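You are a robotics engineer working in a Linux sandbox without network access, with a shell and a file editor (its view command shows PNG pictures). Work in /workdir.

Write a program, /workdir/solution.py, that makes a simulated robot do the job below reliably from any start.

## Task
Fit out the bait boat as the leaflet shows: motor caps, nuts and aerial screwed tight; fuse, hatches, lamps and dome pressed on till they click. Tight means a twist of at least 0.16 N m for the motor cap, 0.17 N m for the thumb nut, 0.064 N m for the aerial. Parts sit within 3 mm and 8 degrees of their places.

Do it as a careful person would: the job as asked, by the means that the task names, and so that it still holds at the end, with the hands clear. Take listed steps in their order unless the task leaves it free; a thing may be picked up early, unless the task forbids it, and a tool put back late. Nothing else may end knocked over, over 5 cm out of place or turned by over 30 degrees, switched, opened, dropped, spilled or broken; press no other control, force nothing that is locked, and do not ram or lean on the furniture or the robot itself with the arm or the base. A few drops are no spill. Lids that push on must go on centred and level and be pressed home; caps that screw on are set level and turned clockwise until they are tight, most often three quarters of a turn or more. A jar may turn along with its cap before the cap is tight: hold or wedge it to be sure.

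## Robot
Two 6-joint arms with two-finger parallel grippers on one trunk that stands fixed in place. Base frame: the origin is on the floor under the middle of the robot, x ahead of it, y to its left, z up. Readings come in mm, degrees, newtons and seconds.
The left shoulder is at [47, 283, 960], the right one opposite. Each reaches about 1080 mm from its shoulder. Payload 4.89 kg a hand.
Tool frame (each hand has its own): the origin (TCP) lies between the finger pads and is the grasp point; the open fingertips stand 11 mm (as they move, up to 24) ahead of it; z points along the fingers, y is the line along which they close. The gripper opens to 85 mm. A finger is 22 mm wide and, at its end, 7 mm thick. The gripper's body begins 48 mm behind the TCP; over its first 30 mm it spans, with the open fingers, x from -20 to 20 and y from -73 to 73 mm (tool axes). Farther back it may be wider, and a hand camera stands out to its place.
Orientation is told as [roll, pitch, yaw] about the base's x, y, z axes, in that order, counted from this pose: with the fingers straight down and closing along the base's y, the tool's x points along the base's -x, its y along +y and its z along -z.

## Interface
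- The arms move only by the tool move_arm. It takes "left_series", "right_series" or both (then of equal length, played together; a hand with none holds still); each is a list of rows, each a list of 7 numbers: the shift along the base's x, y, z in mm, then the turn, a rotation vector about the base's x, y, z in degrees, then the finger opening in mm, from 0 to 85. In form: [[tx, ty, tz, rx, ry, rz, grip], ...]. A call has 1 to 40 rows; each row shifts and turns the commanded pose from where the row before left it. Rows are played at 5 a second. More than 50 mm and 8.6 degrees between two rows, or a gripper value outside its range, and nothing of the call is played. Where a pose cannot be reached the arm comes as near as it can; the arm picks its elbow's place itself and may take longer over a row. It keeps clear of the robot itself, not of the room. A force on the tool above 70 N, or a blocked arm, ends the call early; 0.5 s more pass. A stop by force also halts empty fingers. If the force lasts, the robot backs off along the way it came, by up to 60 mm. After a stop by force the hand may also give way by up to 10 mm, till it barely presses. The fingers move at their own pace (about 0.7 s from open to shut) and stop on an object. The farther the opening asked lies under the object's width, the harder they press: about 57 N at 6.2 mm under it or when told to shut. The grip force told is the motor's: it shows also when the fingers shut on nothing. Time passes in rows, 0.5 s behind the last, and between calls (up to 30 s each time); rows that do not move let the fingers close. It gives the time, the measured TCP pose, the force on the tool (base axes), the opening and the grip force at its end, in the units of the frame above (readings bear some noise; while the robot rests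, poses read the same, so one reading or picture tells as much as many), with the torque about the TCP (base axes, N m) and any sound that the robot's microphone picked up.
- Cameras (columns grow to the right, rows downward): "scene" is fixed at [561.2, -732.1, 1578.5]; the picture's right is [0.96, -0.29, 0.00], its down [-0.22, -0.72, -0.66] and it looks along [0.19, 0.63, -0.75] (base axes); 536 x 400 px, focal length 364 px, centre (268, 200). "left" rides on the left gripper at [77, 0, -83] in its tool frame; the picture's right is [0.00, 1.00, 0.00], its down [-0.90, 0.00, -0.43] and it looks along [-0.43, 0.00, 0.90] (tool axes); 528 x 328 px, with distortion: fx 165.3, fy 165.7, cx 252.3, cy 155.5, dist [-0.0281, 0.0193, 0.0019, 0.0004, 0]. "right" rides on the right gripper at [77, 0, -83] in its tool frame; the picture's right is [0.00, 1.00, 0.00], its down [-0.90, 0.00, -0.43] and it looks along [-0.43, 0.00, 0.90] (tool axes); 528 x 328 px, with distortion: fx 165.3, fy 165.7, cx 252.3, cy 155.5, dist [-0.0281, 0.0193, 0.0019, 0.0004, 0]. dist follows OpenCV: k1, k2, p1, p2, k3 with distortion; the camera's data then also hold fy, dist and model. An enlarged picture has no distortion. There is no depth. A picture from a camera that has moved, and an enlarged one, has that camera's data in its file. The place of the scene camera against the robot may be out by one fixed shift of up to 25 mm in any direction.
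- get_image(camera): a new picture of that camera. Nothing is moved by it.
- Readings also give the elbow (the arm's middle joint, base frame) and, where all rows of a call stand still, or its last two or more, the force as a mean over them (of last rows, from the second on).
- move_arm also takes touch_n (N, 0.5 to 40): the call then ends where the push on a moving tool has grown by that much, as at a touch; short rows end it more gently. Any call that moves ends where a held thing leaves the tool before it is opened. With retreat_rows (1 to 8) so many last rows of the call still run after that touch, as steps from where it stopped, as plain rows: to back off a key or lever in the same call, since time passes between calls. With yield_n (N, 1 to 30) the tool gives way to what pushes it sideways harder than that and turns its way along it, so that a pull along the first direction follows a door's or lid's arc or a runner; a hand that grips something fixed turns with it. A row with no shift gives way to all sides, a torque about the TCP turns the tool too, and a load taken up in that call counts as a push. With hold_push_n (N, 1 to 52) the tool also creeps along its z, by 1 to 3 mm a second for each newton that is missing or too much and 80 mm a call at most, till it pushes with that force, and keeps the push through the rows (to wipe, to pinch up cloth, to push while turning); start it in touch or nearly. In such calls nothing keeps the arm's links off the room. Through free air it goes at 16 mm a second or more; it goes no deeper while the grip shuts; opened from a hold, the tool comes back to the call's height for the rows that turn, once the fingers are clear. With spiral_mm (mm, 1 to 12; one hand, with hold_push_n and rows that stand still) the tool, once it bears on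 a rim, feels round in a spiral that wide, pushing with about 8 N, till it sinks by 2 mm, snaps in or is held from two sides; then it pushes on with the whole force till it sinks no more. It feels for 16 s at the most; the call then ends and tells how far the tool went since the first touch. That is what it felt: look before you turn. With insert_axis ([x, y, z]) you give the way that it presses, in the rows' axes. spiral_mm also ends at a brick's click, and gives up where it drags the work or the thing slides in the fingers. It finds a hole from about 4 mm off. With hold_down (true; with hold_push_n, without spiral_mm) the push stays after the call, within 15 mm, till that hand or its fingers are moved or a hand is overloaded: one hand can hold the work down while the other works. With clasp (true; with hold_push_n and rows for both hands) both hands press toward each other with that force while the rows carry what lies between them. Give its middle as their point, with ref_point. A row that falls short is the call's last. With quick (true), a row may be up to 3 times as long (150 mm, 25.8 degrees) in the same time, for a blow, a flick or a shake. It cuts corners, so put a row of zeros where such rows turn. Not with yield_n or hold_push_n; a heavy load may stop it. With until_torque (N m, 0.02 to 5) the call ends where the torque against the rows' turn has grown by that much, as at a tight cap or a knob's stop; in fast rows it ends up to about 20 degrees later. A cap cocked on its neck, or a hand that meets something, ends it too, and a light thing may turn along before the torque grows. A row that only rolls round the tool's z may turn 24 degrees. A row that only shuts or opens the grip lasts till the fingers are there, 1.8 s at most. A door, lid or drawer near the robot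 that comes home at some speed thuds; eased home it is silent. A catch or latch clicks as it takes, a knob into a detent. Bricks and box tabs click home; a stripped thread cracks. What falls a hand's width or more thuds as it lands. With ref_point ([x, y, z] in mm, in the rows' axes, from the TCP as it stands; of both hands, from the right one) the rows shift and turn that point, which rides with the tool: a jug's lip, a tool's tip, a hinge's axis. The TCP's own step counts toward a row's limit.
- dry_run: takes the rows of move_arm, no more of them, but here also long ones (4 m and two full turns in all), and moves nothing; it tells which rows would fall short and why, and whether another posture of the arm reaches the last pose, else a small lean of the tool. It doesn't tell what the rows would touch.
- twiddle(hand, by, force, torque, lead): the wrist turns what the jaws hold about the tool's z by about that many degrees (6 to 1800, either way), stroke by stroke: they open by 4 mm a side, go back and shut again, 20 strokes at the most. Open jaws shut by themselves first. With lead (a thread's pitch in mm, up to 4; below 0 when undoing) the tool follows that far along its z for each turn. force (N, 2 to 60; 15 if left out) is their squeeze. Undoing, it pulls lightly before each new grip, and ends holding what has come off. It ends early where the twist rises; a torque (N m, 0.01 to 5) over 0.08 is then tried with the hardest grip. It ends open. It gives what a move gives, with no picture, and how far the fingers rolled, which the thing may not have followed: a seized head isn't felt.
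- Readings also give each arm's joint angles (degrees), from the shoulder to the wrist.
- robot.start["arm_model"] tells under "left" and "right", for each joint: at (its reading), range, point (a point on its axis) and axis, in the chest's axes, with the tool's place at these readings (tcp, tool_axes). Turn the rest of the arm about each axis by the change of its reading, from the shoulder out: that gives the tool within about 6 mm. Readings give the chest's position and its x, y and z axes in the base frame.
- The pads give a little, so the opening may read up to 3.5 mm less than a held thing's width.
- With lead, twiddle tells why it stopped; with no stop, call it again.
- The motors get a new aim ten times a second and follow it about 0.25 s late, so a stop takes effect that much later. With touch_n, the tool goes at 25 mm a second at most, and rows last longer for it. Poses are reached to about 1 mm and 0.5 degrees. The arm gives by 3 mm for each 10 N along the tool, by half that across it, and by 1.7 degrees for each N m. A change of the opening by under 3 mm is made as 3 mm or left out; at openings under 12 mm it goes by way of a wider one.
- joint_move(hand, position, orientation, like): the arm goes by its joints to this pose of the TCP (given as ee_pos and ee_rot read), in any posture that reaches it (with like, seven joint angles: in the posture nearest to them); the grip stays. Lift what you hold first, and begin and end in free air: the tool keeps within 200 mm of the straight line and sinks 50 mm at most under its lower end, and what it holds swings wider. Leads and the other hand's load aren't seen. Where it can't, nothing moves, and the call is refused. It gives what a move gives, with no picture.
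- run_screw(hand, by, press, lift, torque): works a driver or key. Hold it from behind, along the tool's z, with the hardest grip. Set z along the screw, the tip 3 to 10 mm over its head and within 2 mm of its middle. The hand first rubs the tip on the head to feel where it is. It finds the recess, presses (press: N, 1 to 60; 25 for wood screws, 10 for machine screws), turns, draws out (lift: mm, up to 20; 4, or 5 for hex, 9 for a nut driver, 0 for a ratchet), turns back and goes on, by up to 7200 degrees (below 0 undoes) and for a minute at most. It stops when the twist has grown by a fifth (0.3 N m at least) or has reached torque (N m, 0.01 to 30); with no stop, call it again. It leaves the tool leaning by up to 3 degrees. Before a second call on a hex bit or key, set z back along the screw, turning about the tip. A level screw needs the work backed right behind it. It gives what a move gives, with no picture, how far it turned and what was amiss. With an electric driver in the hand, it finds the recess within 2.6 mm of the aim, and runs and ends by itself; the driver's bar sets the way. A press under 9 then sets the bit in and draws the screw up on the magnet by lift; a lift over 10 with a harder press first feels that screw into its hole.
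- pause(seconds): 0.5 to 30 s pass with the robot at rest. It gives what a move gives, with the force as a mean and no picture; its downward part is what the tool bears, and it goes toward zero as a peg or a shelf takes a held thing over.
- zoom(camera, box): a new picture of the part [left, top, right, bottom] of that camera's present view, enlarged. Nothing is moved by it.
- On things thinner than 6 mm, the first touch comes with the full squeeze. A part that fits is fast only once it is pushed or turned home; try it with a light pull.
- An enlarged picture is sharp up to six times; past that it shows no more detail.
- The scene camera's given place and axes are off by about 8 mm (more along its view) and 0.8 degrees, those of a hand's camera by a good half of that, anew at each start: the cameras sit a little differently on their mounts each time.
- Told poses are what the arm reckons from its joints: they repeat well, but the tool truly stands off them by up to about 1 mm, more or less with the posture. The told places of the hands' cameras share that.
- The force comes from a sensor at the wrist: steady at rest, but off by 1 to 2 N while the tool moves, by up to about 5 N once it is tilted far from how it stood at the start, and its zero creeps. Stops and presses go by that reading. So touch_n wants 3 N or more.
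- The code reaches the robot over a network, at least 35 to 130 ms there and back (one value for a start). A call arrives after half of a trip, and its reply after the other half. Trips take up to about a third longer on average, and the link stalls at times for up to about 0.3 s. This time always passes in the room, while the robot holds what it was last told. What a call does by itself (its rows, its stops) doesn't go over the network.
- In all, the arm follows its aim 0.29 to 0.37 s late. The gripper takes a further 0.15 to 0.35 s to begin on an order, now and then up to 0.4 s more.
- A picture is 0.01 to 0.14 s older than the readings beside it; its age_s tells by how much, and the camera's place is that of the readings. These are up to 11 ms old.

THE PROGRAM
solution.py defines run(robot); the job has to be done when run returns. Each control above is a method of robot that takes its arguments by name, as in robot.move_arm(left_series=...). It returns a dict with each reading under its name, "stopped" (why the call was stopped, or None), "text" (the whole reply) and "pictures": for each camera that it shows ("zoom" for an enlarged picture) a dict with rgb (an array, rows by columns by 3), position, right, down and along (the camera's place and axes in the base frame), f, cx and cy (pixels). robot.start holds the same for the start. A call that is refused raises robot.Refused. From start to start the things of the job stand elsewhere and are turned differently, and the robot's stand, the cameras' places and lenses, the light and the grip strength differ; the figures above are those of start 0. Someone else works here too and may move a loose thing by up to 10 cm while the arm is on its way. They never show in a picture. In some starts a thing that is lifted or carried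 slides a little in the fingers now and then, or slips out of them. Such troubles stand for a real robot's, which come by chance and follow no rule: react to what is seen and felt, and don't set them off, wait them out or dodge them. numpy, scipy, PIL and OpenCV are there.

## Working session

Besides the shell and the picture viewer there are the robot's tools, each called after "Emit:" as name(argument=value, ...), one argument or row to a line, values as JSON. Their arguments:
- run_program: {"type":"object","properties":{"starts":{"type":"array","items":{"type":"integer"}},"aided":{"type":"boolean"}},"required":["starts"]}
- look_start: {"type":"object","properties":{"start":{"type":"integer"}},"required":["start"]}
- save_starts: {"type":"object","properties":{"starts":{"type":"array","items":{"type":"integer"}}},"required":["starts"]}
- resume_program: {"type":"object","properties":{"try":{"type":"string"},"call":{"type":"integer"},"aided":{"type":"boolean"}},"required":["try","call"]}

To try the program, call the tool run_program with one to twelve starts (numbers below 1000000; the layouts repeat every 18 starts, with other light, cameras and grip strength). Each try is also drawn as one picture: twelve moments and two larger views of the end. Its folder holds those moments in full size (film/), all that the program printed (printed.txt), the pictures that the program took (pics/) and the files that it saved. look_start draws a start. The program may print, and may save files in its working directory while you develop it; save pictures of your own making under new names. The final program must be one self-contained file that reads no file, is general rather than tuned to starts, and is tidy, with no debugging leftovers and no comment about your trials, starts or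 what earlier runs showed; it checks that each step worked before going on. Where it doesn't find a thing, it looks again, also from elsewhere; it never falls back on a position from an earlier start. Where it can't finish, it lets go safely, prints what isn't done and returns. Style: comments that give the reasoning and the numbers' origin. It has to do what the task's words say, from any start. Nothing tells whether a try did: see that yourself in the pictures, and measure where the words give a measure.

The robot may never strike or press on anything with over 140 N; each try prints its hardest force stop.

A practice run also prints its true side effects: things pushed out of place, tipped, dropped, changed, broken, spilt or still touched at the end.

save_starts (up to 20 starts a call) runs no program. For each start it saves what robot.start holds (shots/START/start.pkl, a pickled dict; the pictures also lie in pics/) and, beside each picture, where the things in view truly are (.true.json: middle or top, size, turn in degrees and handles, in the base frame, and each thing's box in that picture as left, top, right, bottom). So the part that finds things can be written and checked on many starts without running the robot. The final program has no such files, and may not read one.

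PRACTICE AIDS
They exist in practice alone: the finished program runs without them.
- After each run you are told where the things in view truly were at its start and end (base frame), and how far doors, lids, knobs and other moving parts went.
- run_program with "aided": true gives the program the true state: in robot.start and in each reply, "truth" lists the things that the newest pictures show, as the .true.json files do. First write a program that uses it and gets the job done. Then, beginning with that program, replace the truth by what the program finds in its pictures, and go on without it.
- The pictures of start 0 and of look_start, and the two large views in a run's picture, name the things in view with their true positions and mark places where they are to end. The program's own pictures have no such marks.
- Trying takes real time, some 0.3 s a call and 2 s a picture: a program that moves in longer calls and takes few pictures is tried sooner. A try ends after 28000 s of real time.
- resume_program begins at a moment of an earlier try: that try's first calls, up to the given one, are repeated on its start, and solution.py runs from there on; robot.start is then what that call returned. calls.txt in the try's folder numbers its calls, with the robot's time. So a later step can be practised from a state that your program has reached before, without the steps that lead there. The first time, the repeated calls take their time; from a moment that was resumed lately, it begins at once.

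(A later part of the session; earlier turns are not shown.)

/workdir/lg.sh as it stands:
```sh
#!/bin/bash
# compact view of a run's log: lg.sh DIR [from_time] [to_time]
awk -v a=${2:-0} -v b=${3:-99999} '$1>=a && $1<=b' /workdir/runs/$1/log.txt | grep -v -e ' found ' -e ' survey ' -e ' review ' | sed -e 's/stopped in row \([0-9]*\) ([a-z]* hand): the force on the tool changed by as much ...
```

View /workdir/runs/020_start39/film.png

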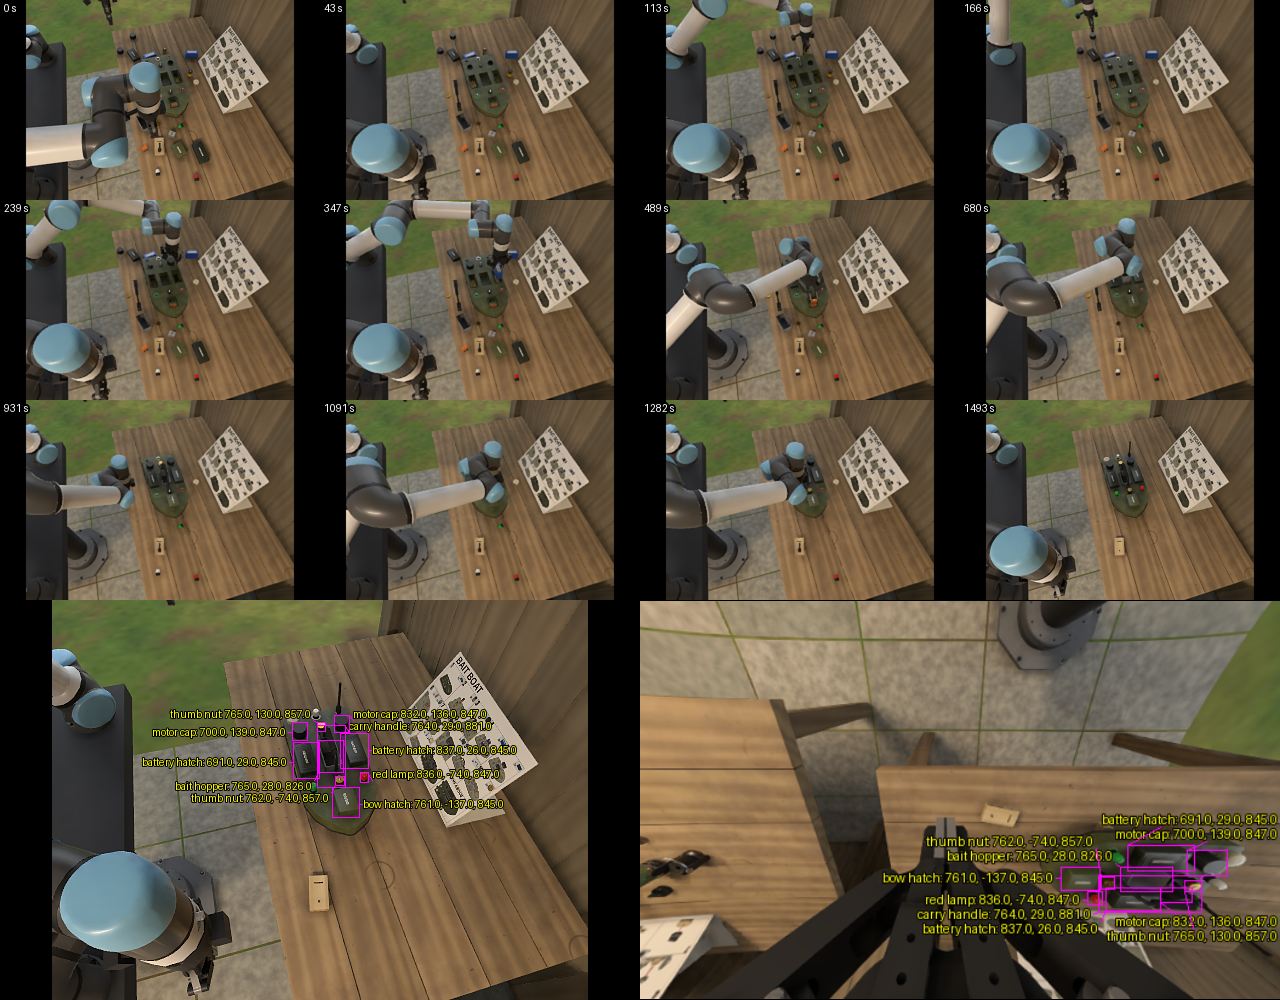

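```bash
cd /workdir && for s in 42 38 39 45; do echo "=== $s"; W=220 ./lg.sh 020_start$s | grep -E "TROUBLE|heard|twiddle|nudged|verdict True|WAY OUT|looking|slide|stopped in|to bench|not done|pushed 50" | cut -c1-210; done
```

```text
=== 42
 232.9 stroke 526 44.5 [-0.02 0.07 -0.87] [0.1 0.1 2.6] [0.4 -0.6 0.2] 0.03 [0.13 0. -0.24] ['stopped in row 4 (left hand): the torque grew by the amount asked; the commanded pose is now the measured one'] 
 249.0 twiddle [731. 134.9 864.7] [-0.1 -0.4 0.1] [0.05 -0.02 0. ] ['fingers rolled: 0.0', 'strokes: 2', 'stopped: the twist at the wrist rose to the torque asked for'] 
 322.3 stroke 524 44.9 [0.06 -0.11 -0.13] [-0.4 0.3 1.9] [0.6 0.3 -0.6] -0.01 [0.06 -0.02 -0.15] ['stopped in row 3 (left hand): the torque grew by the amount asked; the commanded pose is now the measured one']
 338.1 twiddle [598.9 134.8 863.9] [-0.3 -0.2 0.2] [0.02 -0.04 0.02] ['fingers rolled: 8.0', 'strokes: 2', 'stopped: the twist at the wrist rose to the torque asked for'] 
 357.6 heard: thud 
 357.6 TROUBLE battery the battery slipped out of the fingers 
 360.1 looking for ['battery'] at [540.2 470. 740.57] 
 378.3 TROUBLE battery the battery slipped out of the fingers 
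 380.8 looking for ['battery'] at [519.8 503.3 740.57] 
 479.6 heard: snap 
 484.4 MOVE battery hatch left cost 16.8 to bench lean 10 10 [830.5 150.78 753.07] 
 550.1 heard: snap 
 550.1 pushed 50 [592.3 26.9 858.8] [-12. 9.9 49.2] None 
 616.8 heard: snap 
 713.8 heard: snap 
 771.9 nudged [1.13 -2.07 15.21] [-1.1 -8. 12.6] 
 960.8 stroke 2170 24.4 [-0.42 -0.22 -0.28] [0.3 0.6 1.8] [0.1 -0.1 0.2] 0.0 [0.03 -0.17 -0.21] ['stopped in row 2 (right hand): the torque grew by the amount asked; the commanded pose is now the measured one']
 975.3 twiddle [664.9 126. 879.9] [-0.4 0.1 -0.8] [-0.02 -0.05 0. ] ['fingers rolled: 0.0', 'strokes: 2', 'stopped: the twist at the wrist rose to the torque asked for'] 
1138.7 stroke 2156 24.8 [-0.19 0.42 -0.54] [-0.8 -0.2 2.1] [0.2 0. -0.3] 0.0 [-0.05 -0.01 -0.11] ['stopped in row 4 (right hand): the torque grew by the amount asked; the commanded pose is now the measured one'
1154.2 twiddle [664.5 -78. 879.8] [-0.2 0.6 -1.2] [-0.09 -0.01 0. ] ['fingers rolled: 0.0', 'strokes: 2', 'stopped: the twist at the wrist rose to the torque asked for'] 
1156.8 MOVE white lamp right cost 14.1 to bench lean 0 0 [532.55 -328.54 751.37] 
1240.6 heard: snap 
1274.7 nudged [2.66 0.18 0.24] [-8.3 2.8 11. ] 
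1294.4 heard: snap 
1344.4 heard: snap 
1439.0 stroke 1065 8.5 [-0.45 0.15 0.01] [-0.3 -0.2 2.2] [0.3 0.5 0.4] 0.0 [0.05 0.03 -0.08] ['stopped in row 5 (left hand): the torque grew by the amount asked; the commanded pose is now the measured one'] 
1454.9 twiddle [738.3 192.7 908.5] [-0.2 -1.1 0.7] [0.15 -0.01 -0.01] ['fingers rolled: 16.0', 'strokes: 2', 'stopped: the twist at the wrist rose to the torque asked for'] 
1493.2 heard: snap 
1493.2 pushed 50 [590.3 189.1 855.2] [-10.9 2.8 49.6] None 
=== 38
 223.8 stroke 522 46.0 [-0.3 -0.07 -0.21] [0. 0. 2.5] [-0.6 0.3 -0.3] 0.02 [0.02 0.1 -0.14] ['stopped in row 3 (left hand): the torque grew by the amount asked; the commanded pose is now the measured one'] 
 240.3 twiddle [780.9 85.5 863.4] [0.6 0. 0.1] [0. 0.09 0.03] ['fingers rolled: 0.0', 'strokes: 2', 'stopped: the twist at the wrist rose to the torque asked for'] 
 310.8 stroke 527 44.4 [0.2 0.28 -0.64] [-0.3 0.2 0. ] [0.3 0.4 0.6] 0.01 [0.04 0.05 -0.26] ['stopped in row 4 (left hand): the torque grew by the amount asked; the commanded pose is now the measured one'] 
 326.9 twiddle [649.6 86.3 863.8] [0.9 0.3 0.2] [-0.04 0.13 0.01] ['fingers rolled: 0.0', 'strokes: 2', 'stopped: the twist at the wrist rose to the torque asked for'] 
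 430.2 heard: snap 
 430.2 pushed 50 [788.5 -25. 859.3] [-8.2 4.4 49.8] None 
 471.3 heard: snap 
 471.3 pushed 50 [642.6 -23.9 861. ] [-10. -5.8 48.6] None 
 505.9 nudged [0.65 -1.09 10.08] [-1.9 2.6 14. ] 
 515.3 nudged [0.08 -1.46 3.34] [0. 5.7 11. ] 
 550.6 heard: snap 
 644.8 heard: snap 
 889.5 stroke 2174 24.0 [-0.2 -0.52 -0.96] [-1.5 0.2 2.7] [-0.3 0.3 0.9] 0.0 [0.06 -0.09 -0.11] ['stopped in row 3 (right hand): the torque grew by the amount asked; the commanded pose is now the measured one']
 904.3 twiddle [716. 78. 880.8] [-0.2 0.4 -0.5] [-0.02 -0.05 0.01] ['fingers rolled: 5.0', 'strokes: 2', 'stopped: the twist at the wrist rose to the torque asked for'] 
1074.5 stroke 2156 24.0 [-0.13 -0.37 -0.47] [-0.6 -0.1 2.4] [-0.5 -0.1 -0.2] 0.02 [-0.03 -0.12 -0.1 ] ['stopped in row 4 (right hand): the torque grew by the amount asked; the commanded pose is now the measured
1090.6 twiddle [715. -126.3 880.6] [-0.1 0.8 0.3] [-0.1 -0.03 0.03] ['fingers rolled: 8.0', 'strokes: 2', 'stopped: the twist at the wrist rose to the torque asked for'] 
1093.2 MOVE white lamp right cost 15.9 to bench lean 15 15 [572.26 -2.25 752.54] 
1152.4 heard: snap 
1213.0 heard: snap 
1215.9 MOVE red lamp right cost 14.0 to bench lean 0 0 [845.13 -421.55 752.54] 
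1295.2 heard: snap 
1390.9 stroke 1068 8.4 [-0.02 0.01 -0.51] [-1. 0.5 2.4] [0. 0.2 -0.4] 0.0 [-0.08 0.17 -0.05] ['stopped in row 6 (left hand): the torque grew by the amount asked; the commanded pose is now the measured one'] 
1405.7 twiddle [790.5 143.3 908.6] [1. 0.6 0. ] [-0.12 0.15 -0.01] ['fingers rolled: 1.0', 'strokes: 2', 'stopped: the twist at the wrist rose to the torque asked for'] 
1443.0 heard: snap 
=== 39
 223.0 stroke 519 44.8 [0.63 2.07 0.05] [-0.4 0.4 1.4] [-0.6 0.7 0. ] -0.01 [0.01 -0.05 -0.22] ['stopped in row 3 (left hand): the torque grew by the amount asked; the commanded pose is now the measured one'] 
 239.3 twiddle [832.1 132.6 864.9] [0. -0.1 -0.3] [0.01 0.02 -0.01] ['fingers rolled: 8.0', 'strokes: 2', 'stopped: the twist at the wrist rose to the torque asked for'] 
 311.3 stroke 524 46.0 [-0.29 0.07 -1.49] [-1.5 -3.6 1.8] [0.5 0.1 0. ] 0.0 [-0.07 -0.02 -0.09] ['stopped in row 4 (left hand): the torque grew by the amount asked; the commanded pose is now the measured one'] 
 327.2 twiddle [702. 137.5 864.8] [0. -0.2 -0.5] [0.02 -0.01 -0.02] ['fingers rolled: 8.0', 'strokes: 2', 'stopped: the twist at the wrist rose to the torque asked for'] 
 420.9 heard: snap 
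 420.9 pushed 50 [837.4 22.1 858.3] [-9.9 1.4 49.5] None 
 462.2 heard: snap 
 462.2 pushed 50 [691. 29.9 857.8] [-10.3 -10.6 50.7] None 
 523.5 heard: snap 
 579.1 TROUBLE bow hatch it isn't where it was seen 
 581.6 looking for ['bow hatch'] at [723.1 -377.8 740.44] 
 648.4 heard: snap 
 901.6 stroke 2169 24.4 [0.06 -0.35 -0.65] [-0.7 0.1 1.3] [-1.4 -0.6 -2.1] -0.01 [0.06 -0.32 -0.21] ['stopped in row 2 (right hand): the torque grew by the amount asked; the commanded pose is now the measured o
 916.3 twiddle [765.7 129.7 880.4] [-2. 0.5 -0.6] [-0.06 -0.28 -0.01] ['fingers rolled: 6.0', 'strokes: 2', 'stopped: the twist at the wrist rose to the torque asked for'] 
1097.0 stroke 2173 24.4 [0.58 0.38 -0.39] [-0.1 0.5 1.4] [0.5 0.2 -0.6] 0.0 [-0.06 -0.28 -0.21] ['stopped in row 3 (right hand): the torque grew by the amount asked; the commanded pose is now the measured one']
1112.2 twiddle [761.7 -74.6 879.5] [-2. -0.2 -1.2] [0.04 -0.29 -0.03] ['fingers rolled: 0.0', 'strokes: 2', 'stopped: the twist at the wrist rose to the torque asked for'] 
1114.4 MOVE white lamp right cost 14.2 to bench lean 0 0 [590.74 -452.42 751.24] 
1196.8 heard: snap 
1204.2 TROUBLE green lamp it isn't where it was seen [v089]
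1206.5 looking for ['green lamp'] at [801.7 -228.2 740.44] 
1211.5 MOVE green lamp right cost 21.8 to bench lean 0 0 [773.74 -252.79 751.24] [v090]
1284.2 heard: snap 
1311.9 heard: snap 
1412.3 stroke 1141 8.4 [-1.99 -0. -0.84] [-2.9 5. 2.1] [-0.8 0.7 0.2] 0.0 [-0.03 0.01 -0.07] ['stopped in row 8 (left hand): the torque grew by the amount asked; the commanded pose is now the measured one'] 
1428.2 twiddle [841.3 193.4 908.5] [0.2 -0.3 -0.1] [0.04 0.04 -0.04] ['fingers rolled: 1.0', 'strokes: 2', 'stopped: the twist at the wrist rose to the torque asked for'] 
1484.1 heard: snap 
=== 45
 227.4 stroke 532 44.9 [0.66 1.27 -1.5 ] [-3.9 1.7 0. ] [0.3 1.8 0.7] 0.01 [0.06 -0.05 -0.24] ['stopped in row 4 (left hand): the torque grew by the amount asked; the commanded pose is now the measured one'] 
 243.6 twiddle [781. 184. 864.7] [0. -1.2 -0.2] [0.15 0.03 -0.03] ['fingers rolled: 0.0', 'strokes: 2', 'stopped: the twist at the wrist rose to the torque asked for'] 
 318.7 stroke 523 44.5 [-0.22 -0.01 0.01] [0.5 0. 1.5] [0.3 -0.2 -0.9] -0.03 [0.14 -0.06 -0.26] ['stopped in row 3 (left hand): the torque grew by the amount asked; the commanded pose is now the measured one'] 
 334.4 twiddle [651.3 188.3 864. ] [-0.2 -0.9 0.2] [0.12 0. -0.02] ['fingers rolled: 0.0', 'strokes: 2', 'stopped: the twist at the wrist rose to the torque asked for'] 
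 429.2 heard: snap 
 469.4 heard: snap 
 474.0 MOVE fuse right cost 15.9 to bench lean 0 0 [890.3 -143.23 745.05] 
 559.3 heard: snap 
 663.5 heard: snap 
 915.7 stroke 2156 24.1 [-0.55 -0.33 -0.16] [0.3 -0.2 -0.1] [-0.3 0. -0.5] -0.04 [0.2 -0.18 -0.19] ['stopped in row 4 (right hand): the torque grew by the amount asked; the commanded pose is now the measured on
 931.2 twiddle [717.7 179.2 879.4] [-0.9 -1.6 -1. ] [0.25 -0.1 -0.05] ['fingers rolled: 0.0', 'strokes: 2', 'stopped: the twist at the wrist rose to the torque asked for'] 
1103.6 stroke 2157 24.1 [-0.1 -0.76 -0.6 ] [0.2 -2.2 1.7] [0.4 -0.2 0.3] -0.05 [0.1 -0.13 -0.21] ['stopped in row 4 (right hand): the torque grew by the amount asked; the commanded pose is now the measured one'
1119.6 twiddle [715.2 -23.9 879.7] [-0.9 -0.9 -1.1] [0.16 -0.12 -0.06] ['fingers rolled: 8.0', 'strokes: 2', 'stopped: the twist at the wrist rose to the torque asked for'] 
1169.1 heard: snap 
1172.1 MOVE green lamp right cost 13.8 to bench lean 0 0 [785.42 -372.13 751.4 ] 
1228.0 heard: snap 
1233.2 MOVE red lamp right cost 14.2 to bench lean 0 0 [887.83 -72.77 751.4 ] 
1297.3 heard: snap 
1361.1 stroke 240 8.5 [-0.04 -0.44 -0.33] [-0.8 0.3 1.5] [0.5 -0.6 0.3] -0.06 [0.18 0.05 -0.06] ['stopped in row 5 (left hand): the torque grew by the amount asked; the commanded pose is now the measured one'] 
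1370.4 twiddle [792.4 245.3 907.3] [0.8 -1.2 1. ] [0.11 0.14 -0.04] ['fingers rolled: 60.0', 'strokes: 1'] 
1406.2 stroke 1004 8.5 [0. -0.1 -0.03] [0.1 0.4 1.4] [0.8 -0.5 0.1] -0.05 [0.1 0.11 -0.08] ['stopped in row 7 (left hand): the torque grew by the amount asked; the commanded pose is now the measured one'] 
1422.0 twiddle [791.7 245.1 907.6] [0.5 -0.8 0.3] [0.05 0.1 -0.04] ['fingers rolled: 8.0', 'strokes: 2', 'stopped: the twist at the wrist rose to the torque asked for'] 
1461.3 heard: snap 
```

View /workdir/runs/020_start38/film.png

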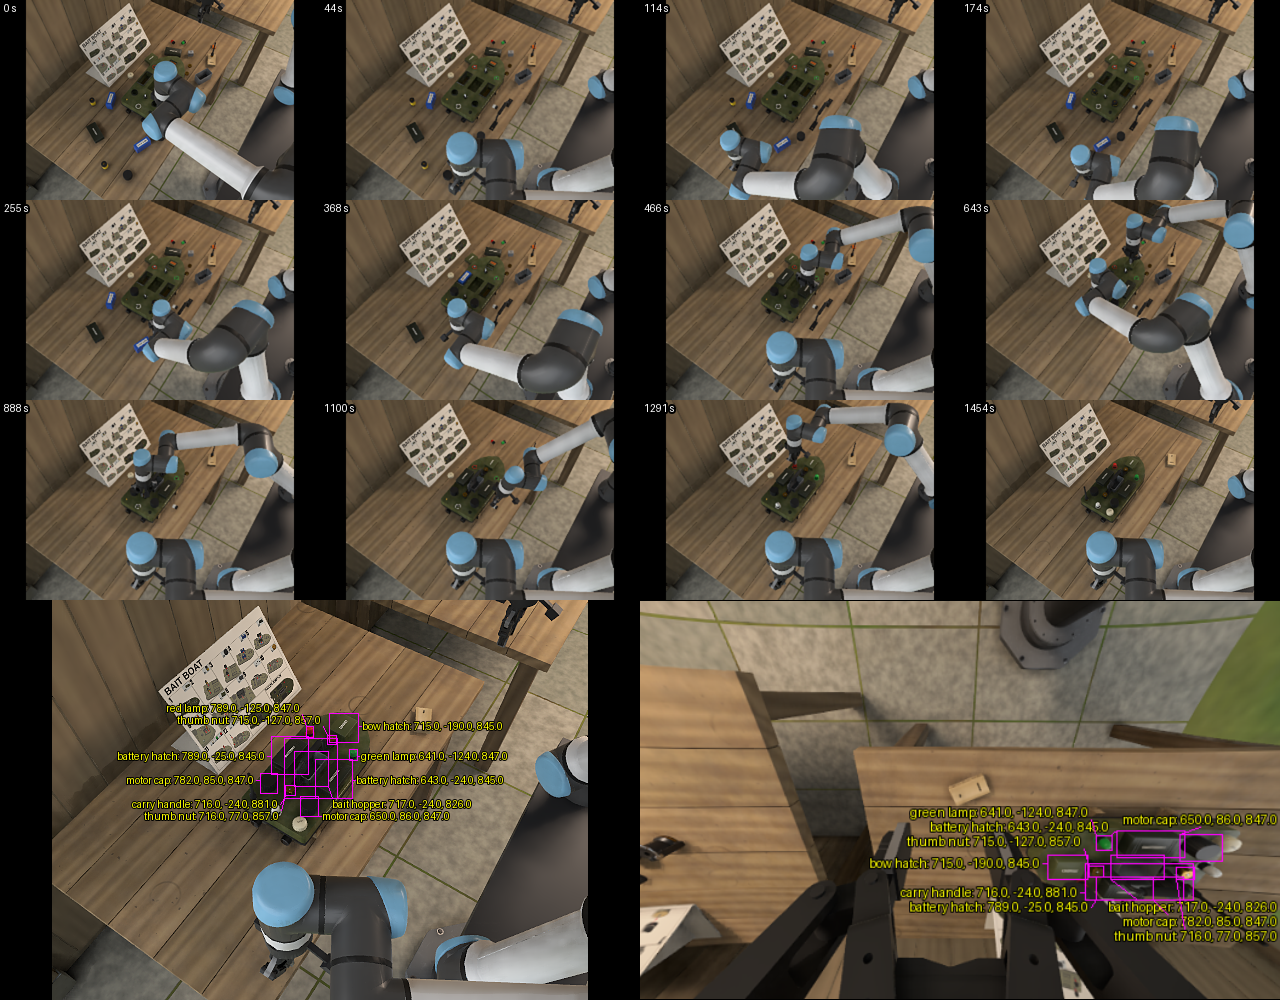

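View /workdir/runs/020_start45/film.png

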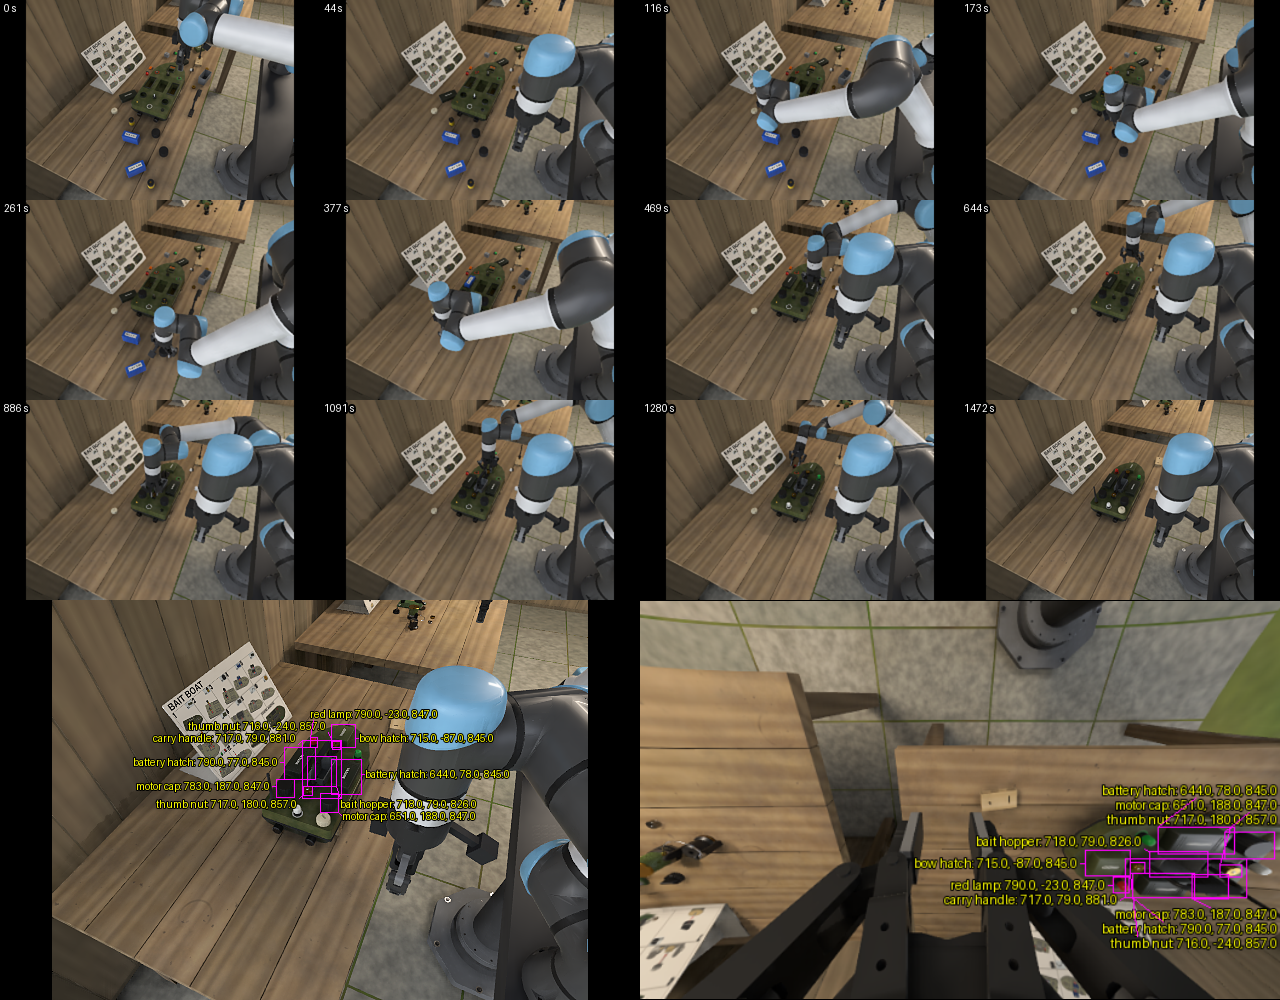

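```bash
cd /workdir && cp -r src src_ctx10 && python3 build.py final && wc solution.py && awk 'length>120' solution.py | head; cat build.py; sed -n 1,420p solution.py
```

```text
2141 lines
  2141  14005 112251 solution.py
"""python3 build.py final | dev [subsets-dict]"""
import glob,sys
src=''.join(open(f).read() for f in sorted(glob.glob('/workdir/src/*.py')))
if sys.argv[1]=='final':
    src=''.join(l for l in src.splitlines(True) if not l.rstrip().endswith('#D'))
else:
    src+='\n\nSUBSETS = '+(sys.argv[2] if len(sys.argv)>2 else '{}')+'\nRAMP = '+(sys.argv[3] if len(sys.argv)>3 else 'False')+'\n'+open('/workdir/devhooks.py').read()
compile(src,'solution.py','exec')
open('/workdir/solution.py','w').write(src)
print(len(src.splitlines()),'lines')
"""Fits out the bait boat in the order of its leaflet.

The hand cameras survey the bench, and each part is found by its colour and its outline.  For each step a
grip is planned on a relief of the bench; a part that lies the wrong way or hemmed in is first set down
better.  The part is measured in the fingers against the hull, lowered by touch, and then pressed till it
clicks or screwed till the twist rises.  Whatever goes wrong is met with a new look and a new plan.
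"""
import collections
import contextlib
import copy
import functools
import itertools

import cv2
import numpy as np
from scipy.spatial import ConvexHull
from scipy.spatial.transform import Rotation

# ----------------------------------------------------------------------------------------------
# Poses and arm geometry.  A pose is a 4 x 4 matrix; lengths are mm, angles degrees.
# ----------------------------------------------------------------------------------------------
UP = np.array([0.0, 0.0, 1.0])
SIDE = {"left": 1, "right": -1}
PARK = np.array([420.0, 480.0, 1120.0])  # where the left hand waits; mirrored for the right


def pose(at=(0, 0, 0), turn=(0, 0, 0)):
    """The pose with this origin and this rotation vector."""
    T = np.eye(4)
    T[:3, :3] = cv2.Rodrigues(np.radians(np.asarray(turn, float)))[0]
    T[:3, 3] = at
    return T


def rx(a):
    return pose(turn=(a, 0, 0))


def ry(a):
    return pose(turn=(0, a, 0))


def rz(a):
    return pose(turn=(0, 0, a))


def inv(T):
    out = np.eye(4)
    out[:3, :3] = T[:3, :3].T
    out[:3, 3] = -T[:3, :3].T @ T[:3, 3]
    return out


def apply(T, points):
    return np.asarray(points, float) @ T[:3, :3].T + T[:3, 3]


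def carried(poses, points):
    """The points at each of the poses: (poses, points, 3)."""
    return points @ poses[:, :3, :3].transpose(0, 2, 1) + poses[:, None, :3, 3]


def first(items):
    return items[0]


def shifted(T, by):
    return pose(by) @ T


def unit(v):
    return np.asarray(v, float) / np.linalg.norm(v)


def turn_between(A, B):
    """The rotation vector, in base axes, that takes A's axes to B's."""
    return np.degrees(Rotation.from_matrix(B[:3, :3] @ A[:3, :3].T).as_rotvec())


def lean(axis):
    """How far a unit vector is off the vertical."""
    return np.degrees(np.arccos(np.clip(axis[2], -1, 1)))


def heading(v):
    return np.degrees(np.arctan2(v[1], v[0]))


FINGERS_DOWN = ry(180)  # the tool's axes at roll = pitch = yaw = 0


def fingertip(opening):
    """How far the fingertips stand ahead of the TCP: they swing on links 57 mm long."""
    return np.sqrt(57 ** 2 - (opening / 2 - 5.6) ** 2) - 32.0


class Posture:
    """Where an arm's joints are for tool poses (n, 4, 4), with the elbow up.

    The lengths are those of the arm model: a vertical first axis at (60, +-420, 960), links of
    425 and 392.2, then offsets of 133.3 sideways, 99.7 across the wrist and 242 to the TCP.
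    """

    def __init__(self, hand, tools):
        side = SIDE[hand]
        foot = np.array([60, 420 * side, 960])
        along = tools[:, :3, 2]
        wrist = tools[:, :3, 3] - 242 * along - foot
        radius = np.maximum(np.hypot(wrist[:, 0], wrist[:, 1]), 134)
        swing = np.arctan2(wrist[:, 1], wrist[:, 0]) + side * np.arcsin(133.3 / radius)
        self.outward = np.c_[np.cos(swing), np.sin(swing), 0 * swing]
        sideways = np.cross(UP, self.outward)
        across = np.cross(along, sideways)
        bend = np.maximum(np.linalg.norm(across, axis=1), 1e-6)
        across = across / bend[:, None]
        forearm_end = wrist - 99.7 * across + side * 133.3 * sideways
        stretch = np.linalg.norm(forearm_end, axis=1)
        self.spare = 425 + 392.2 - stretch
        x = tools[:, :3, 0]
        self.roll = np.degrees(np.arctan2(-(x * np.cross(across, along)).sum(1), -(x * across).sum(1)))
        to_foot = -forearm_end / stretch[:, None]
        cos = np.clip((392.2 ** 2 + stretch ** 2 - 425 ** 2) / (2 * 392.2 * stretch), -1, 1)[:, None]
        to_elbow = cos * to_foot + np.sqrt(1 - cos ** 2) * np.cross(sideways, to_foot)
        # Points along the links' axes; each housing of the wrist juts 20 mm past its joint.
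        self.bones = foot + np.stack([*(wrist + d * along for d in (40, -20)), *(wrist - d * across for d in (60, 120)),
                                      *(forearm_end + side * d * sideways for d in (-88, -34, 20)),
                                      *(forearm_end + d * to_elbow for d in range(50, 301, 50))], 1)
        x, y, _ = (foot + wrist).T
        apart = np.hypot(np.maximum(x - PARK[0], 0), np.maximum(side * y + PARK[1], 0))
        # Not folded against the trunk, not near the wrist's singular pose, not at the roll's stop (175),
        # and clear of the waiting arm, which the robot keeps 130 mm from the wrist.
        self.easy = (stretch > 250) & (x > 230) & (bend > 0.4) & (np.abs(self.roll) < 170) & (apart > 180)

    def reaches(self, spare=3.0):
        return self.easy & (self.spare >= spare)


def blend(hand, A, B, steps):
    """Poses from A to B: the TCP goes straight and the wrist rolls evenly, never past its stop."""
    t = np.arange(1, steps + 1)[:, None] / steps
    z = A[:3, 2] * (1 - t) + B[:3, 2] * t
    z /= np.linalg.norm(z, axis=1)[:, None]
    y = np.cross(z, [-1, 0, 0])
    y /= np.linalg.norm(y, axis=1)[:, None]
    poses = np.tile(np.eye(4), (steps, 1, 1))
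    poses[:, :3] = np.stack([np.cross(y, z), y, z, A[:3, 3] * (1 - t) + B[:3, 3] * t], 2)
    first, last = Posture(hand, np.array([A, B])).roll
    missing = first + (last - first) * t[:, 0] - Posture(hand, poses).roll
    return poses @ np.array([rz(-a) for a in missing])


def drawn_in(hand, poses, spare=4.0):
    """The poses, each shifted level toward the shoulder as far as the arm's length demands."""
    poses = poses.copy()
    for _ in range(4):
        posture = Posture(hand, poses)
        poses[:, :3, 3] -= posture.outward * np.maximum(spare - posture.spare, 0)[:, None]
    return poses


# ----------------------------------------------------------------------------------------------
# Shapes.  Every thing is a list of convex solids, whose outlines can be laid over a picture.
# ----------------------------------------------------------------------------------------------
class Solid:
    def __init__(self, points, colour=None, outline=True, hollow=False):
        self.points = np.asarray(points, float)
        self.colour = colour
        self.outline = outline
        self.hollow = hollow
        self.flat = np.linalg.svd(self.points - self.points.mean(0))[1][2] < 1e-6
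        if not self.flat:
            self.planes = np.unique(ConvexHull(self.points).equations.round(5), axis=0)

    def hides(self, eye, points):
        """Which points are hidden from the eye by this solid, shrunk by 0.4 mm to spare its skin."""
        if self.flat or self.hollow:
            return np.zeros(len(points), bool)
        depth = points @ self.planes[:, :3].T + self.planes[:, 3] + 0.4
        rate = (eye - points) @ self.planes[:, :3].T
        t = -depth / np.where(np.abs(rate) < 1e-9, 1e-9, rate)
        enter = np.where(rate < 0, t, 0).max(1)
        leave = np.where(rate >= 0, t, 1).min(1)
        return np.maximum(enter, 0) < np.minimum(leave, 1)


def lathe(profile, colour=None, at=(0, 0), sides=36, **more):
    """A body turned about z from (radius, z) pairs; a single pair gives a flat disc."""
    a = np.arange(sides) * 2 * np.pi / sides
    rings = [np.c_[at[0] + r * np.cos(a), at[1] + r * np.sin(a), np.full(sides, z)]
             for r, z in profile]
    return Solid(np.vstack(rings), colour, **more)


def block(length, width, low, high, colour=None, at=(0, 0), rounding=0.0, **more):
    """A box with its edges rounded; with low == high, a flat rectangle."""
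    ball = [unit(d) for d in itertools.product((0, 1), repeat=3) if any(d)] if rounding else [np.zeros(3)]
    half = np.array([length, width, high - low]) / 2 - rounding
    points = [np.array(s) * (half + rounding * d)
              for s in itertools.product((-1, 1), repeat=3) for d in ball]
    return Solid(np.unique(points, axis=0) + [at[0], at[1], (low + high) / 2], colour, **more)


def skin(solids, spacing):
    """Points on the solids' surfaces, about that far apart."""
    bodies = [solid.points for solid in solids if not solid.flat]
    points = list(bodies)
    for body in bodies:
        for corners in body[ConvexHull(body).simplices]:
            n = int(2 * np.linalg.norm(corners - np.roll(corners, 1, 0), axis=1).max() / spacing) + 1
            i, j = np.triu_indices(n + 1)
            points.append(np.c_[i, j - i, n - j] @ corners / n)
    points = np.vstack(points)
    return points[np.unique(np.round(points / spacing), axis=0, return_index=True)[1]]


class View:
    """One picture with the pose of its camera (x right, y down, z along)."""

    def __init__(self, rgb, camera, f, centre):
        self.rgb, self.camera, self.f, self.centre = rgb, camera, f, centre
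        self.size = np.array(rgb.shape[1::-1])
        self.in_the_way = []  # (solids, pose in the camera's frame) of the fingers and their load

    @property
    def eye(self):
        return self.camera[:3, 3]

    def pixels(self, in_camera):
        return self.centre + self.f * in_camera[..., :2] / np.maximum(in_camera[..., 2:], 1.0)

    def project(self, points):
        return self.pixels(apply(inv(self.camera), points))

    def inside(self, pixels, margin=0):
        return ((pixels >= margin) & (pixels <= self.size - 1 - margin)).all(-1)

    def on_level(self, pixels, z):
        """Where the rays through these pixels meet the level z."""
        pixels = np.asarray(pixels, float)
        rays = np.concatenate([(pixels - self.centre) / self.f, np.ones_like(pixels[..., :1])], -1)
        rays = rays @ self.camera[:3, :3].T
        return self.camera[:3, 3] + rays * (z - self.camera[2, 3]) / np.minimum(rays[..., 2:], -1e-3)


def before_camera(corners, near=25.0):
    """The corners, in a camera's frame, of what is left of a convex body beyond a plane just before the lens."""
    ahead, behind = corners[corners[:, 2] >= near], corners[corners[:, 2] < near]
    share = (ahead[:, None, 2:] - near) / (ahead[:, None, 2:] - behind[:, 2:])
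    return np.vstack([ahead, (ahead[:, None] + share * (behind - ahead[:, None])).reshape(-1, 3)])


def outline(view, solids, in_camera, screens=(), spacing=4.0):
    """Points on the visible outlines of the solids, with their outward normals in the picture.

    in_camera is the pose of the solids in the camera's frame; screens are (solids, pose in the
    camera's frame) of other things that may stand in the way.
    """
    points, normals = [np.zeros((0, 3))], [np.zeros((0, 2))]
    for solid in solids:
        seen = before_camera(apply(in_camera, solid.points))
        if not solid.outline or len(seen) < 3:
            continue
        ring = seen[cv2.convexHull(view.pixels(seen).astype(np.float32), returnPoints=False)[:, 0]]
        onward = np.roll(ring, -1, 0)
        step = view.pixels(onward) - view.pixels(ring)
        length = np.maximum(np.linalg.norm(step, axis=1), 1e-9)
        ends = np.cumsum(length)
        along = np.arange(spacing / 2, ends[-1], spacing)
        k = np.searchsorted(ends, along)
        behind = ((ends[k] - along) / length[k])[:, None]
        a, b = behind / ring[k, 2:], (1 - behind) / onward[k, 2:]  # even steps in the picture, not in space
        points.append((a * ring[k] + b * onward[k]) / (a + b))
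        normals.append(step[k][:, ::-1] * [1, -1] / length[k][:, None])
    points, normals = np.concatenate(points), np.concatenate(normals)
    keep = view.inside(view.pixels(points), 3)
    points = apply(inv(in_camera), points)
    for group, where in [(solids, in_camera), *screens]:
        eye = inv(where)[:3, 3]
        local = apply(inv(where) @ in_camera, points)
        for solid in group:
            keep[keep] = ~solid.hides(eye, local[keep])
    return points[keep], normals[keep]


def contrast_of(change, brightness):
    """How strong a change of colour is as an edge.  Changes of hue count double, since shadows change only
    the brightness; the contrast is relative to the local brightness, so that edges in the shade count as well."""
    grey = change.mean(-1, keepdims=True)
    return np.sqrt(grey[..., 0] ** 2 + 4 * ((change - grey) ** 2).sum(-1)) / np.sqrt(brightness + 15) / 10


def clearness(contrast):
    return np.clip((contrast - 0.04) / 0.12, 0, 1)  # the grain stays under 0.04


def nearest_edges(view, pixels, normals, reach):
    """For each point: how far out along its normal the best edge within reach lies, and how clear it is."""
    offsets = np.arange(-2 * reach - 2, 2 * reach + 3) / 2
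    tangents = normals[:, ::-1] * [1, -1]
    strip = 0
    for aside in (-1.3, 0, 1.3):
        at = (pixels + aside * tangents)[:, None] + offsets[None, :, None] * normals[:, None]
        strip = strip + cv2.remap(view.rgb, at.astype(np.float32), None, cv2.INTER_LINEAR,
                                  borderMode=cv2.BORDER_REPLICATE) / 3
    offsets, contrast = offsets[2:-2], contrast_of(strip[:, 4:] - strip[:, :-4], strip.mean((1, 2))[:, None])
    middle = contrast[:, 1:-1]
    peaks = (middle >= contrast[:, :-2]) & (middle > contrast[:, 2:])
    worth = peaks * np.sqrt(middle) * np.exp(-0.5 * (offsets[1:-1] / (0.7 * reach)) ** 2)
    k, rows = worth.argmax(1) + 1, np.arange(len(pixels))
    a, b, c = contrast[rows, k - 1], contrast[rows, k], contrast[rows, k + 1]
    fine = np.clip(0.5 * (a - c) / np.minimum(a - 2 * b + c, -1e-6), -0.5, 0.5)
    return offsets[k] + fine / 2, clearness(b) * peaks.any(1)


@functools.lru_cache(16)
def edge_maps(view):
    """How clear an edge lies near each pixel: for a loose and a strict tolerance, and 12 directions of the normal."""
    smooth = cv2.GaussianBlur(view.rgb, (0, 0), 0.8)
    across, down = (cv2.Sobel(smooth, -1, *order) / 4 for order in ((1, 0), (0, 1)))
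    brightness = cv2.blur(smooth.mean(2), (7, 7))
    angles = np.radians(np.arange(0, 180, 15))
    contrast = np.array([contrast_of(np.cos(a) * across + np.sin(a) * down, brightness) for a in angles], np.float32)
    strongest, maps = contrast.max(0), []
    for a, own in zip(angles, contrast):
        step = np.round([np.sin(a), np.cos(a)]).astype(int)
        ridge = (own >= np.roll(own, step, (0, 1))) & (own >= np.roll(own, -step, (0, 1))) & (own > 0.9 * strongest)
        edges = (clearness(own) * ridge).astype(np.float32)
        maps.append([cv2.GaussianBlur(cv2.dilate(edges, np.ones((n, n))), (0, 0), n / 3) for n in (5, 3)])
    return np.array(maps).swapaxes(0, 1)


def outlines(scene, x):
    """For each item of the scene: its view, its outline's pixels and normals, and how they move with the numbers."""
    nudged = [scene(x + 0.01 * e) for e in np.eye(len(x))]
    for i, (view, solids, in_camera, screens) in enumerate(scene(x)):
        points, normals = outline(view, solids, in_camera, screens)
        if len(points):
            pixels = view.pixels(apply(in_camera, points))
            moves = np.array([view.pixels(apply(other[i][2], points)) - pixels for other in nudged]) / 0.01
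            yield view, pixels, normals, moves


def fit(scene, spread, start=0.0, reaches=(8, 5, 3, 2, 2), expected=None):
    """Adjust numbers till model outlines lie on the pictures' edges (robust Gauss-Newton).

    scene(x) gives a list of (view, solids, pose in the camera's frame, screens); spread is how far
    each number may be off what is expected, which is the start unless given.  Returns the numbers
    and the share of the outline that lies within a pixel and a half of a clear edge.
    """
    x, spread, share = np.zeros(len(spread)) + start, np.maximum(spread, 1e-3), 0.0
    expected = x if expected is None else expected
    for reach in reaches:
        found = [((moves * normals).sum(2).T, *nearest_edges(view, pixels, normals, reach))
                 for view, pixels, normals, moves in outlines(scene, x)]
        if not found:
            break
        slopes, gaps, clear = map(np.concatenate, zip(*found))
        step = np.zeros(len(x))
        for width in np.geomspace(1.2 * reach, max(0.3 * reach, 0.8), 6):
            # Neighbouring points share their errors, so each counts as good to 2 pixels only.
            weight = clear / (1 + ((gaps - slopes @ step) / width) ** 2) ** 2 / 2.0 ** 2
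            step = np.linalg.solve((slopes.T * weight) @ slopes + np.diag(spread ** -2),
                                   (slopes.T * weight) @ gaps - (x - expected) / spread ** 2)
        x = x + step
        share = float(np.mean(clear * (np.abs(gaps - slopes @ step) < 1.5)))
    return x, share


def seek(scene, spread):
    """Like fit, for numbers near zero, but it first tries thousands of them: the nearest edge may be a rib
    or a shadow, while only the true pose has edges all round."""
    spread, chance = np.array(spread, float), np.random.default_rng(0)
    expected = np.zeros(len(spread))
    parts = list(outlines(scene, expected))
    count = sum(len(pixels) for _, pixels, _, _ in parts)
    if not count:
        return expected, 0.0
    some = np.s_[::count // 400 + 1]

    def unlikely(x):
        return 0.006 * ((x / np.maximum(spread, 1e-3)) ** 2).sum(-1)

    def ranked(tries, strict):
        values = []
        for view, pixels, normals, moves in parts:
            at = np.clip(np.round(pixels[some] + np.tensordot(tries, moves[:, some], 1)), 0, view.size - 1).astype(int)
            direction = np.round(heading(normals[some].T) / 15).astype(int) % 12
            values.append(edge_maps(view)[strict][direction, at[..., 1], at[..., 0]])
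        return tries[np.argsort(unlikely(tries) - np.hstack(values).mean(1))]

    tries = chance.normal(size=(4000, len(spread))) * spread * chance.uniform(0.1, 1.6, (4000, 1))
    for strict, scatter in ((0, 0.25), (0, 0.15), (1, 0.08)):
        tries = np.repeat(ranked(tries, strict)[:40], 30, 0)
        tries += chance.normal(size=tries.shape) * spread * scatter
    found = [fit(scene, spread, x, (3, 2, 2), expected) for x in (expected, ranked(tries, 1)[0])]
    return max(found, key=lambda pair: pair[1] - unlikely(pair[0]))


# ----------------------------------------------------------------------------------------------
# The kit.  Sizes were measured by laying these outlines over close pictures.  A part's frame has
# z up when it is fitted; the hull's lies on the deck over the hopper well, x to the bow, y to port.
# ----------------------------------------------------------------------------------------------
UPRIGHT, ON_END, ON_SIDE, UPSIDE_DOWN = np.eye(4), ry(90), rx(90), rx(180)
ANY_FACE = (UPRIGHT, ON_SIDE, ON_END, UPSIDE_DOWN)
ANY_END = (UPRIGHT, ON_END, UPSIDE_DOWN)


class Kind:
    """A kind of thing.

    rests:   the ways in which it can lie on a level top, the way it is laid out first
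    pinches: (axis, middle, size) of each box whose faces across that axis the pads can take
    floor:   the lowest level, in its frame, that the pads may reach when it is fitted
    clicks, tight: whether it is pressed on, or the twist (N m) to which it is screwed
    proud:   how far over its home it rests before that; lead: its thread's pitch
    """

    def __init__(self, name, colour, solids, count=1, rests=(UPRIGHT,), pinches=(), floor=0.0,
                 is_round=False, clicks=False, tight=None, proud=0.0, lead=0.0):
        self.name, self.colour, self.solids, self.count = name, colour, solids, count
```

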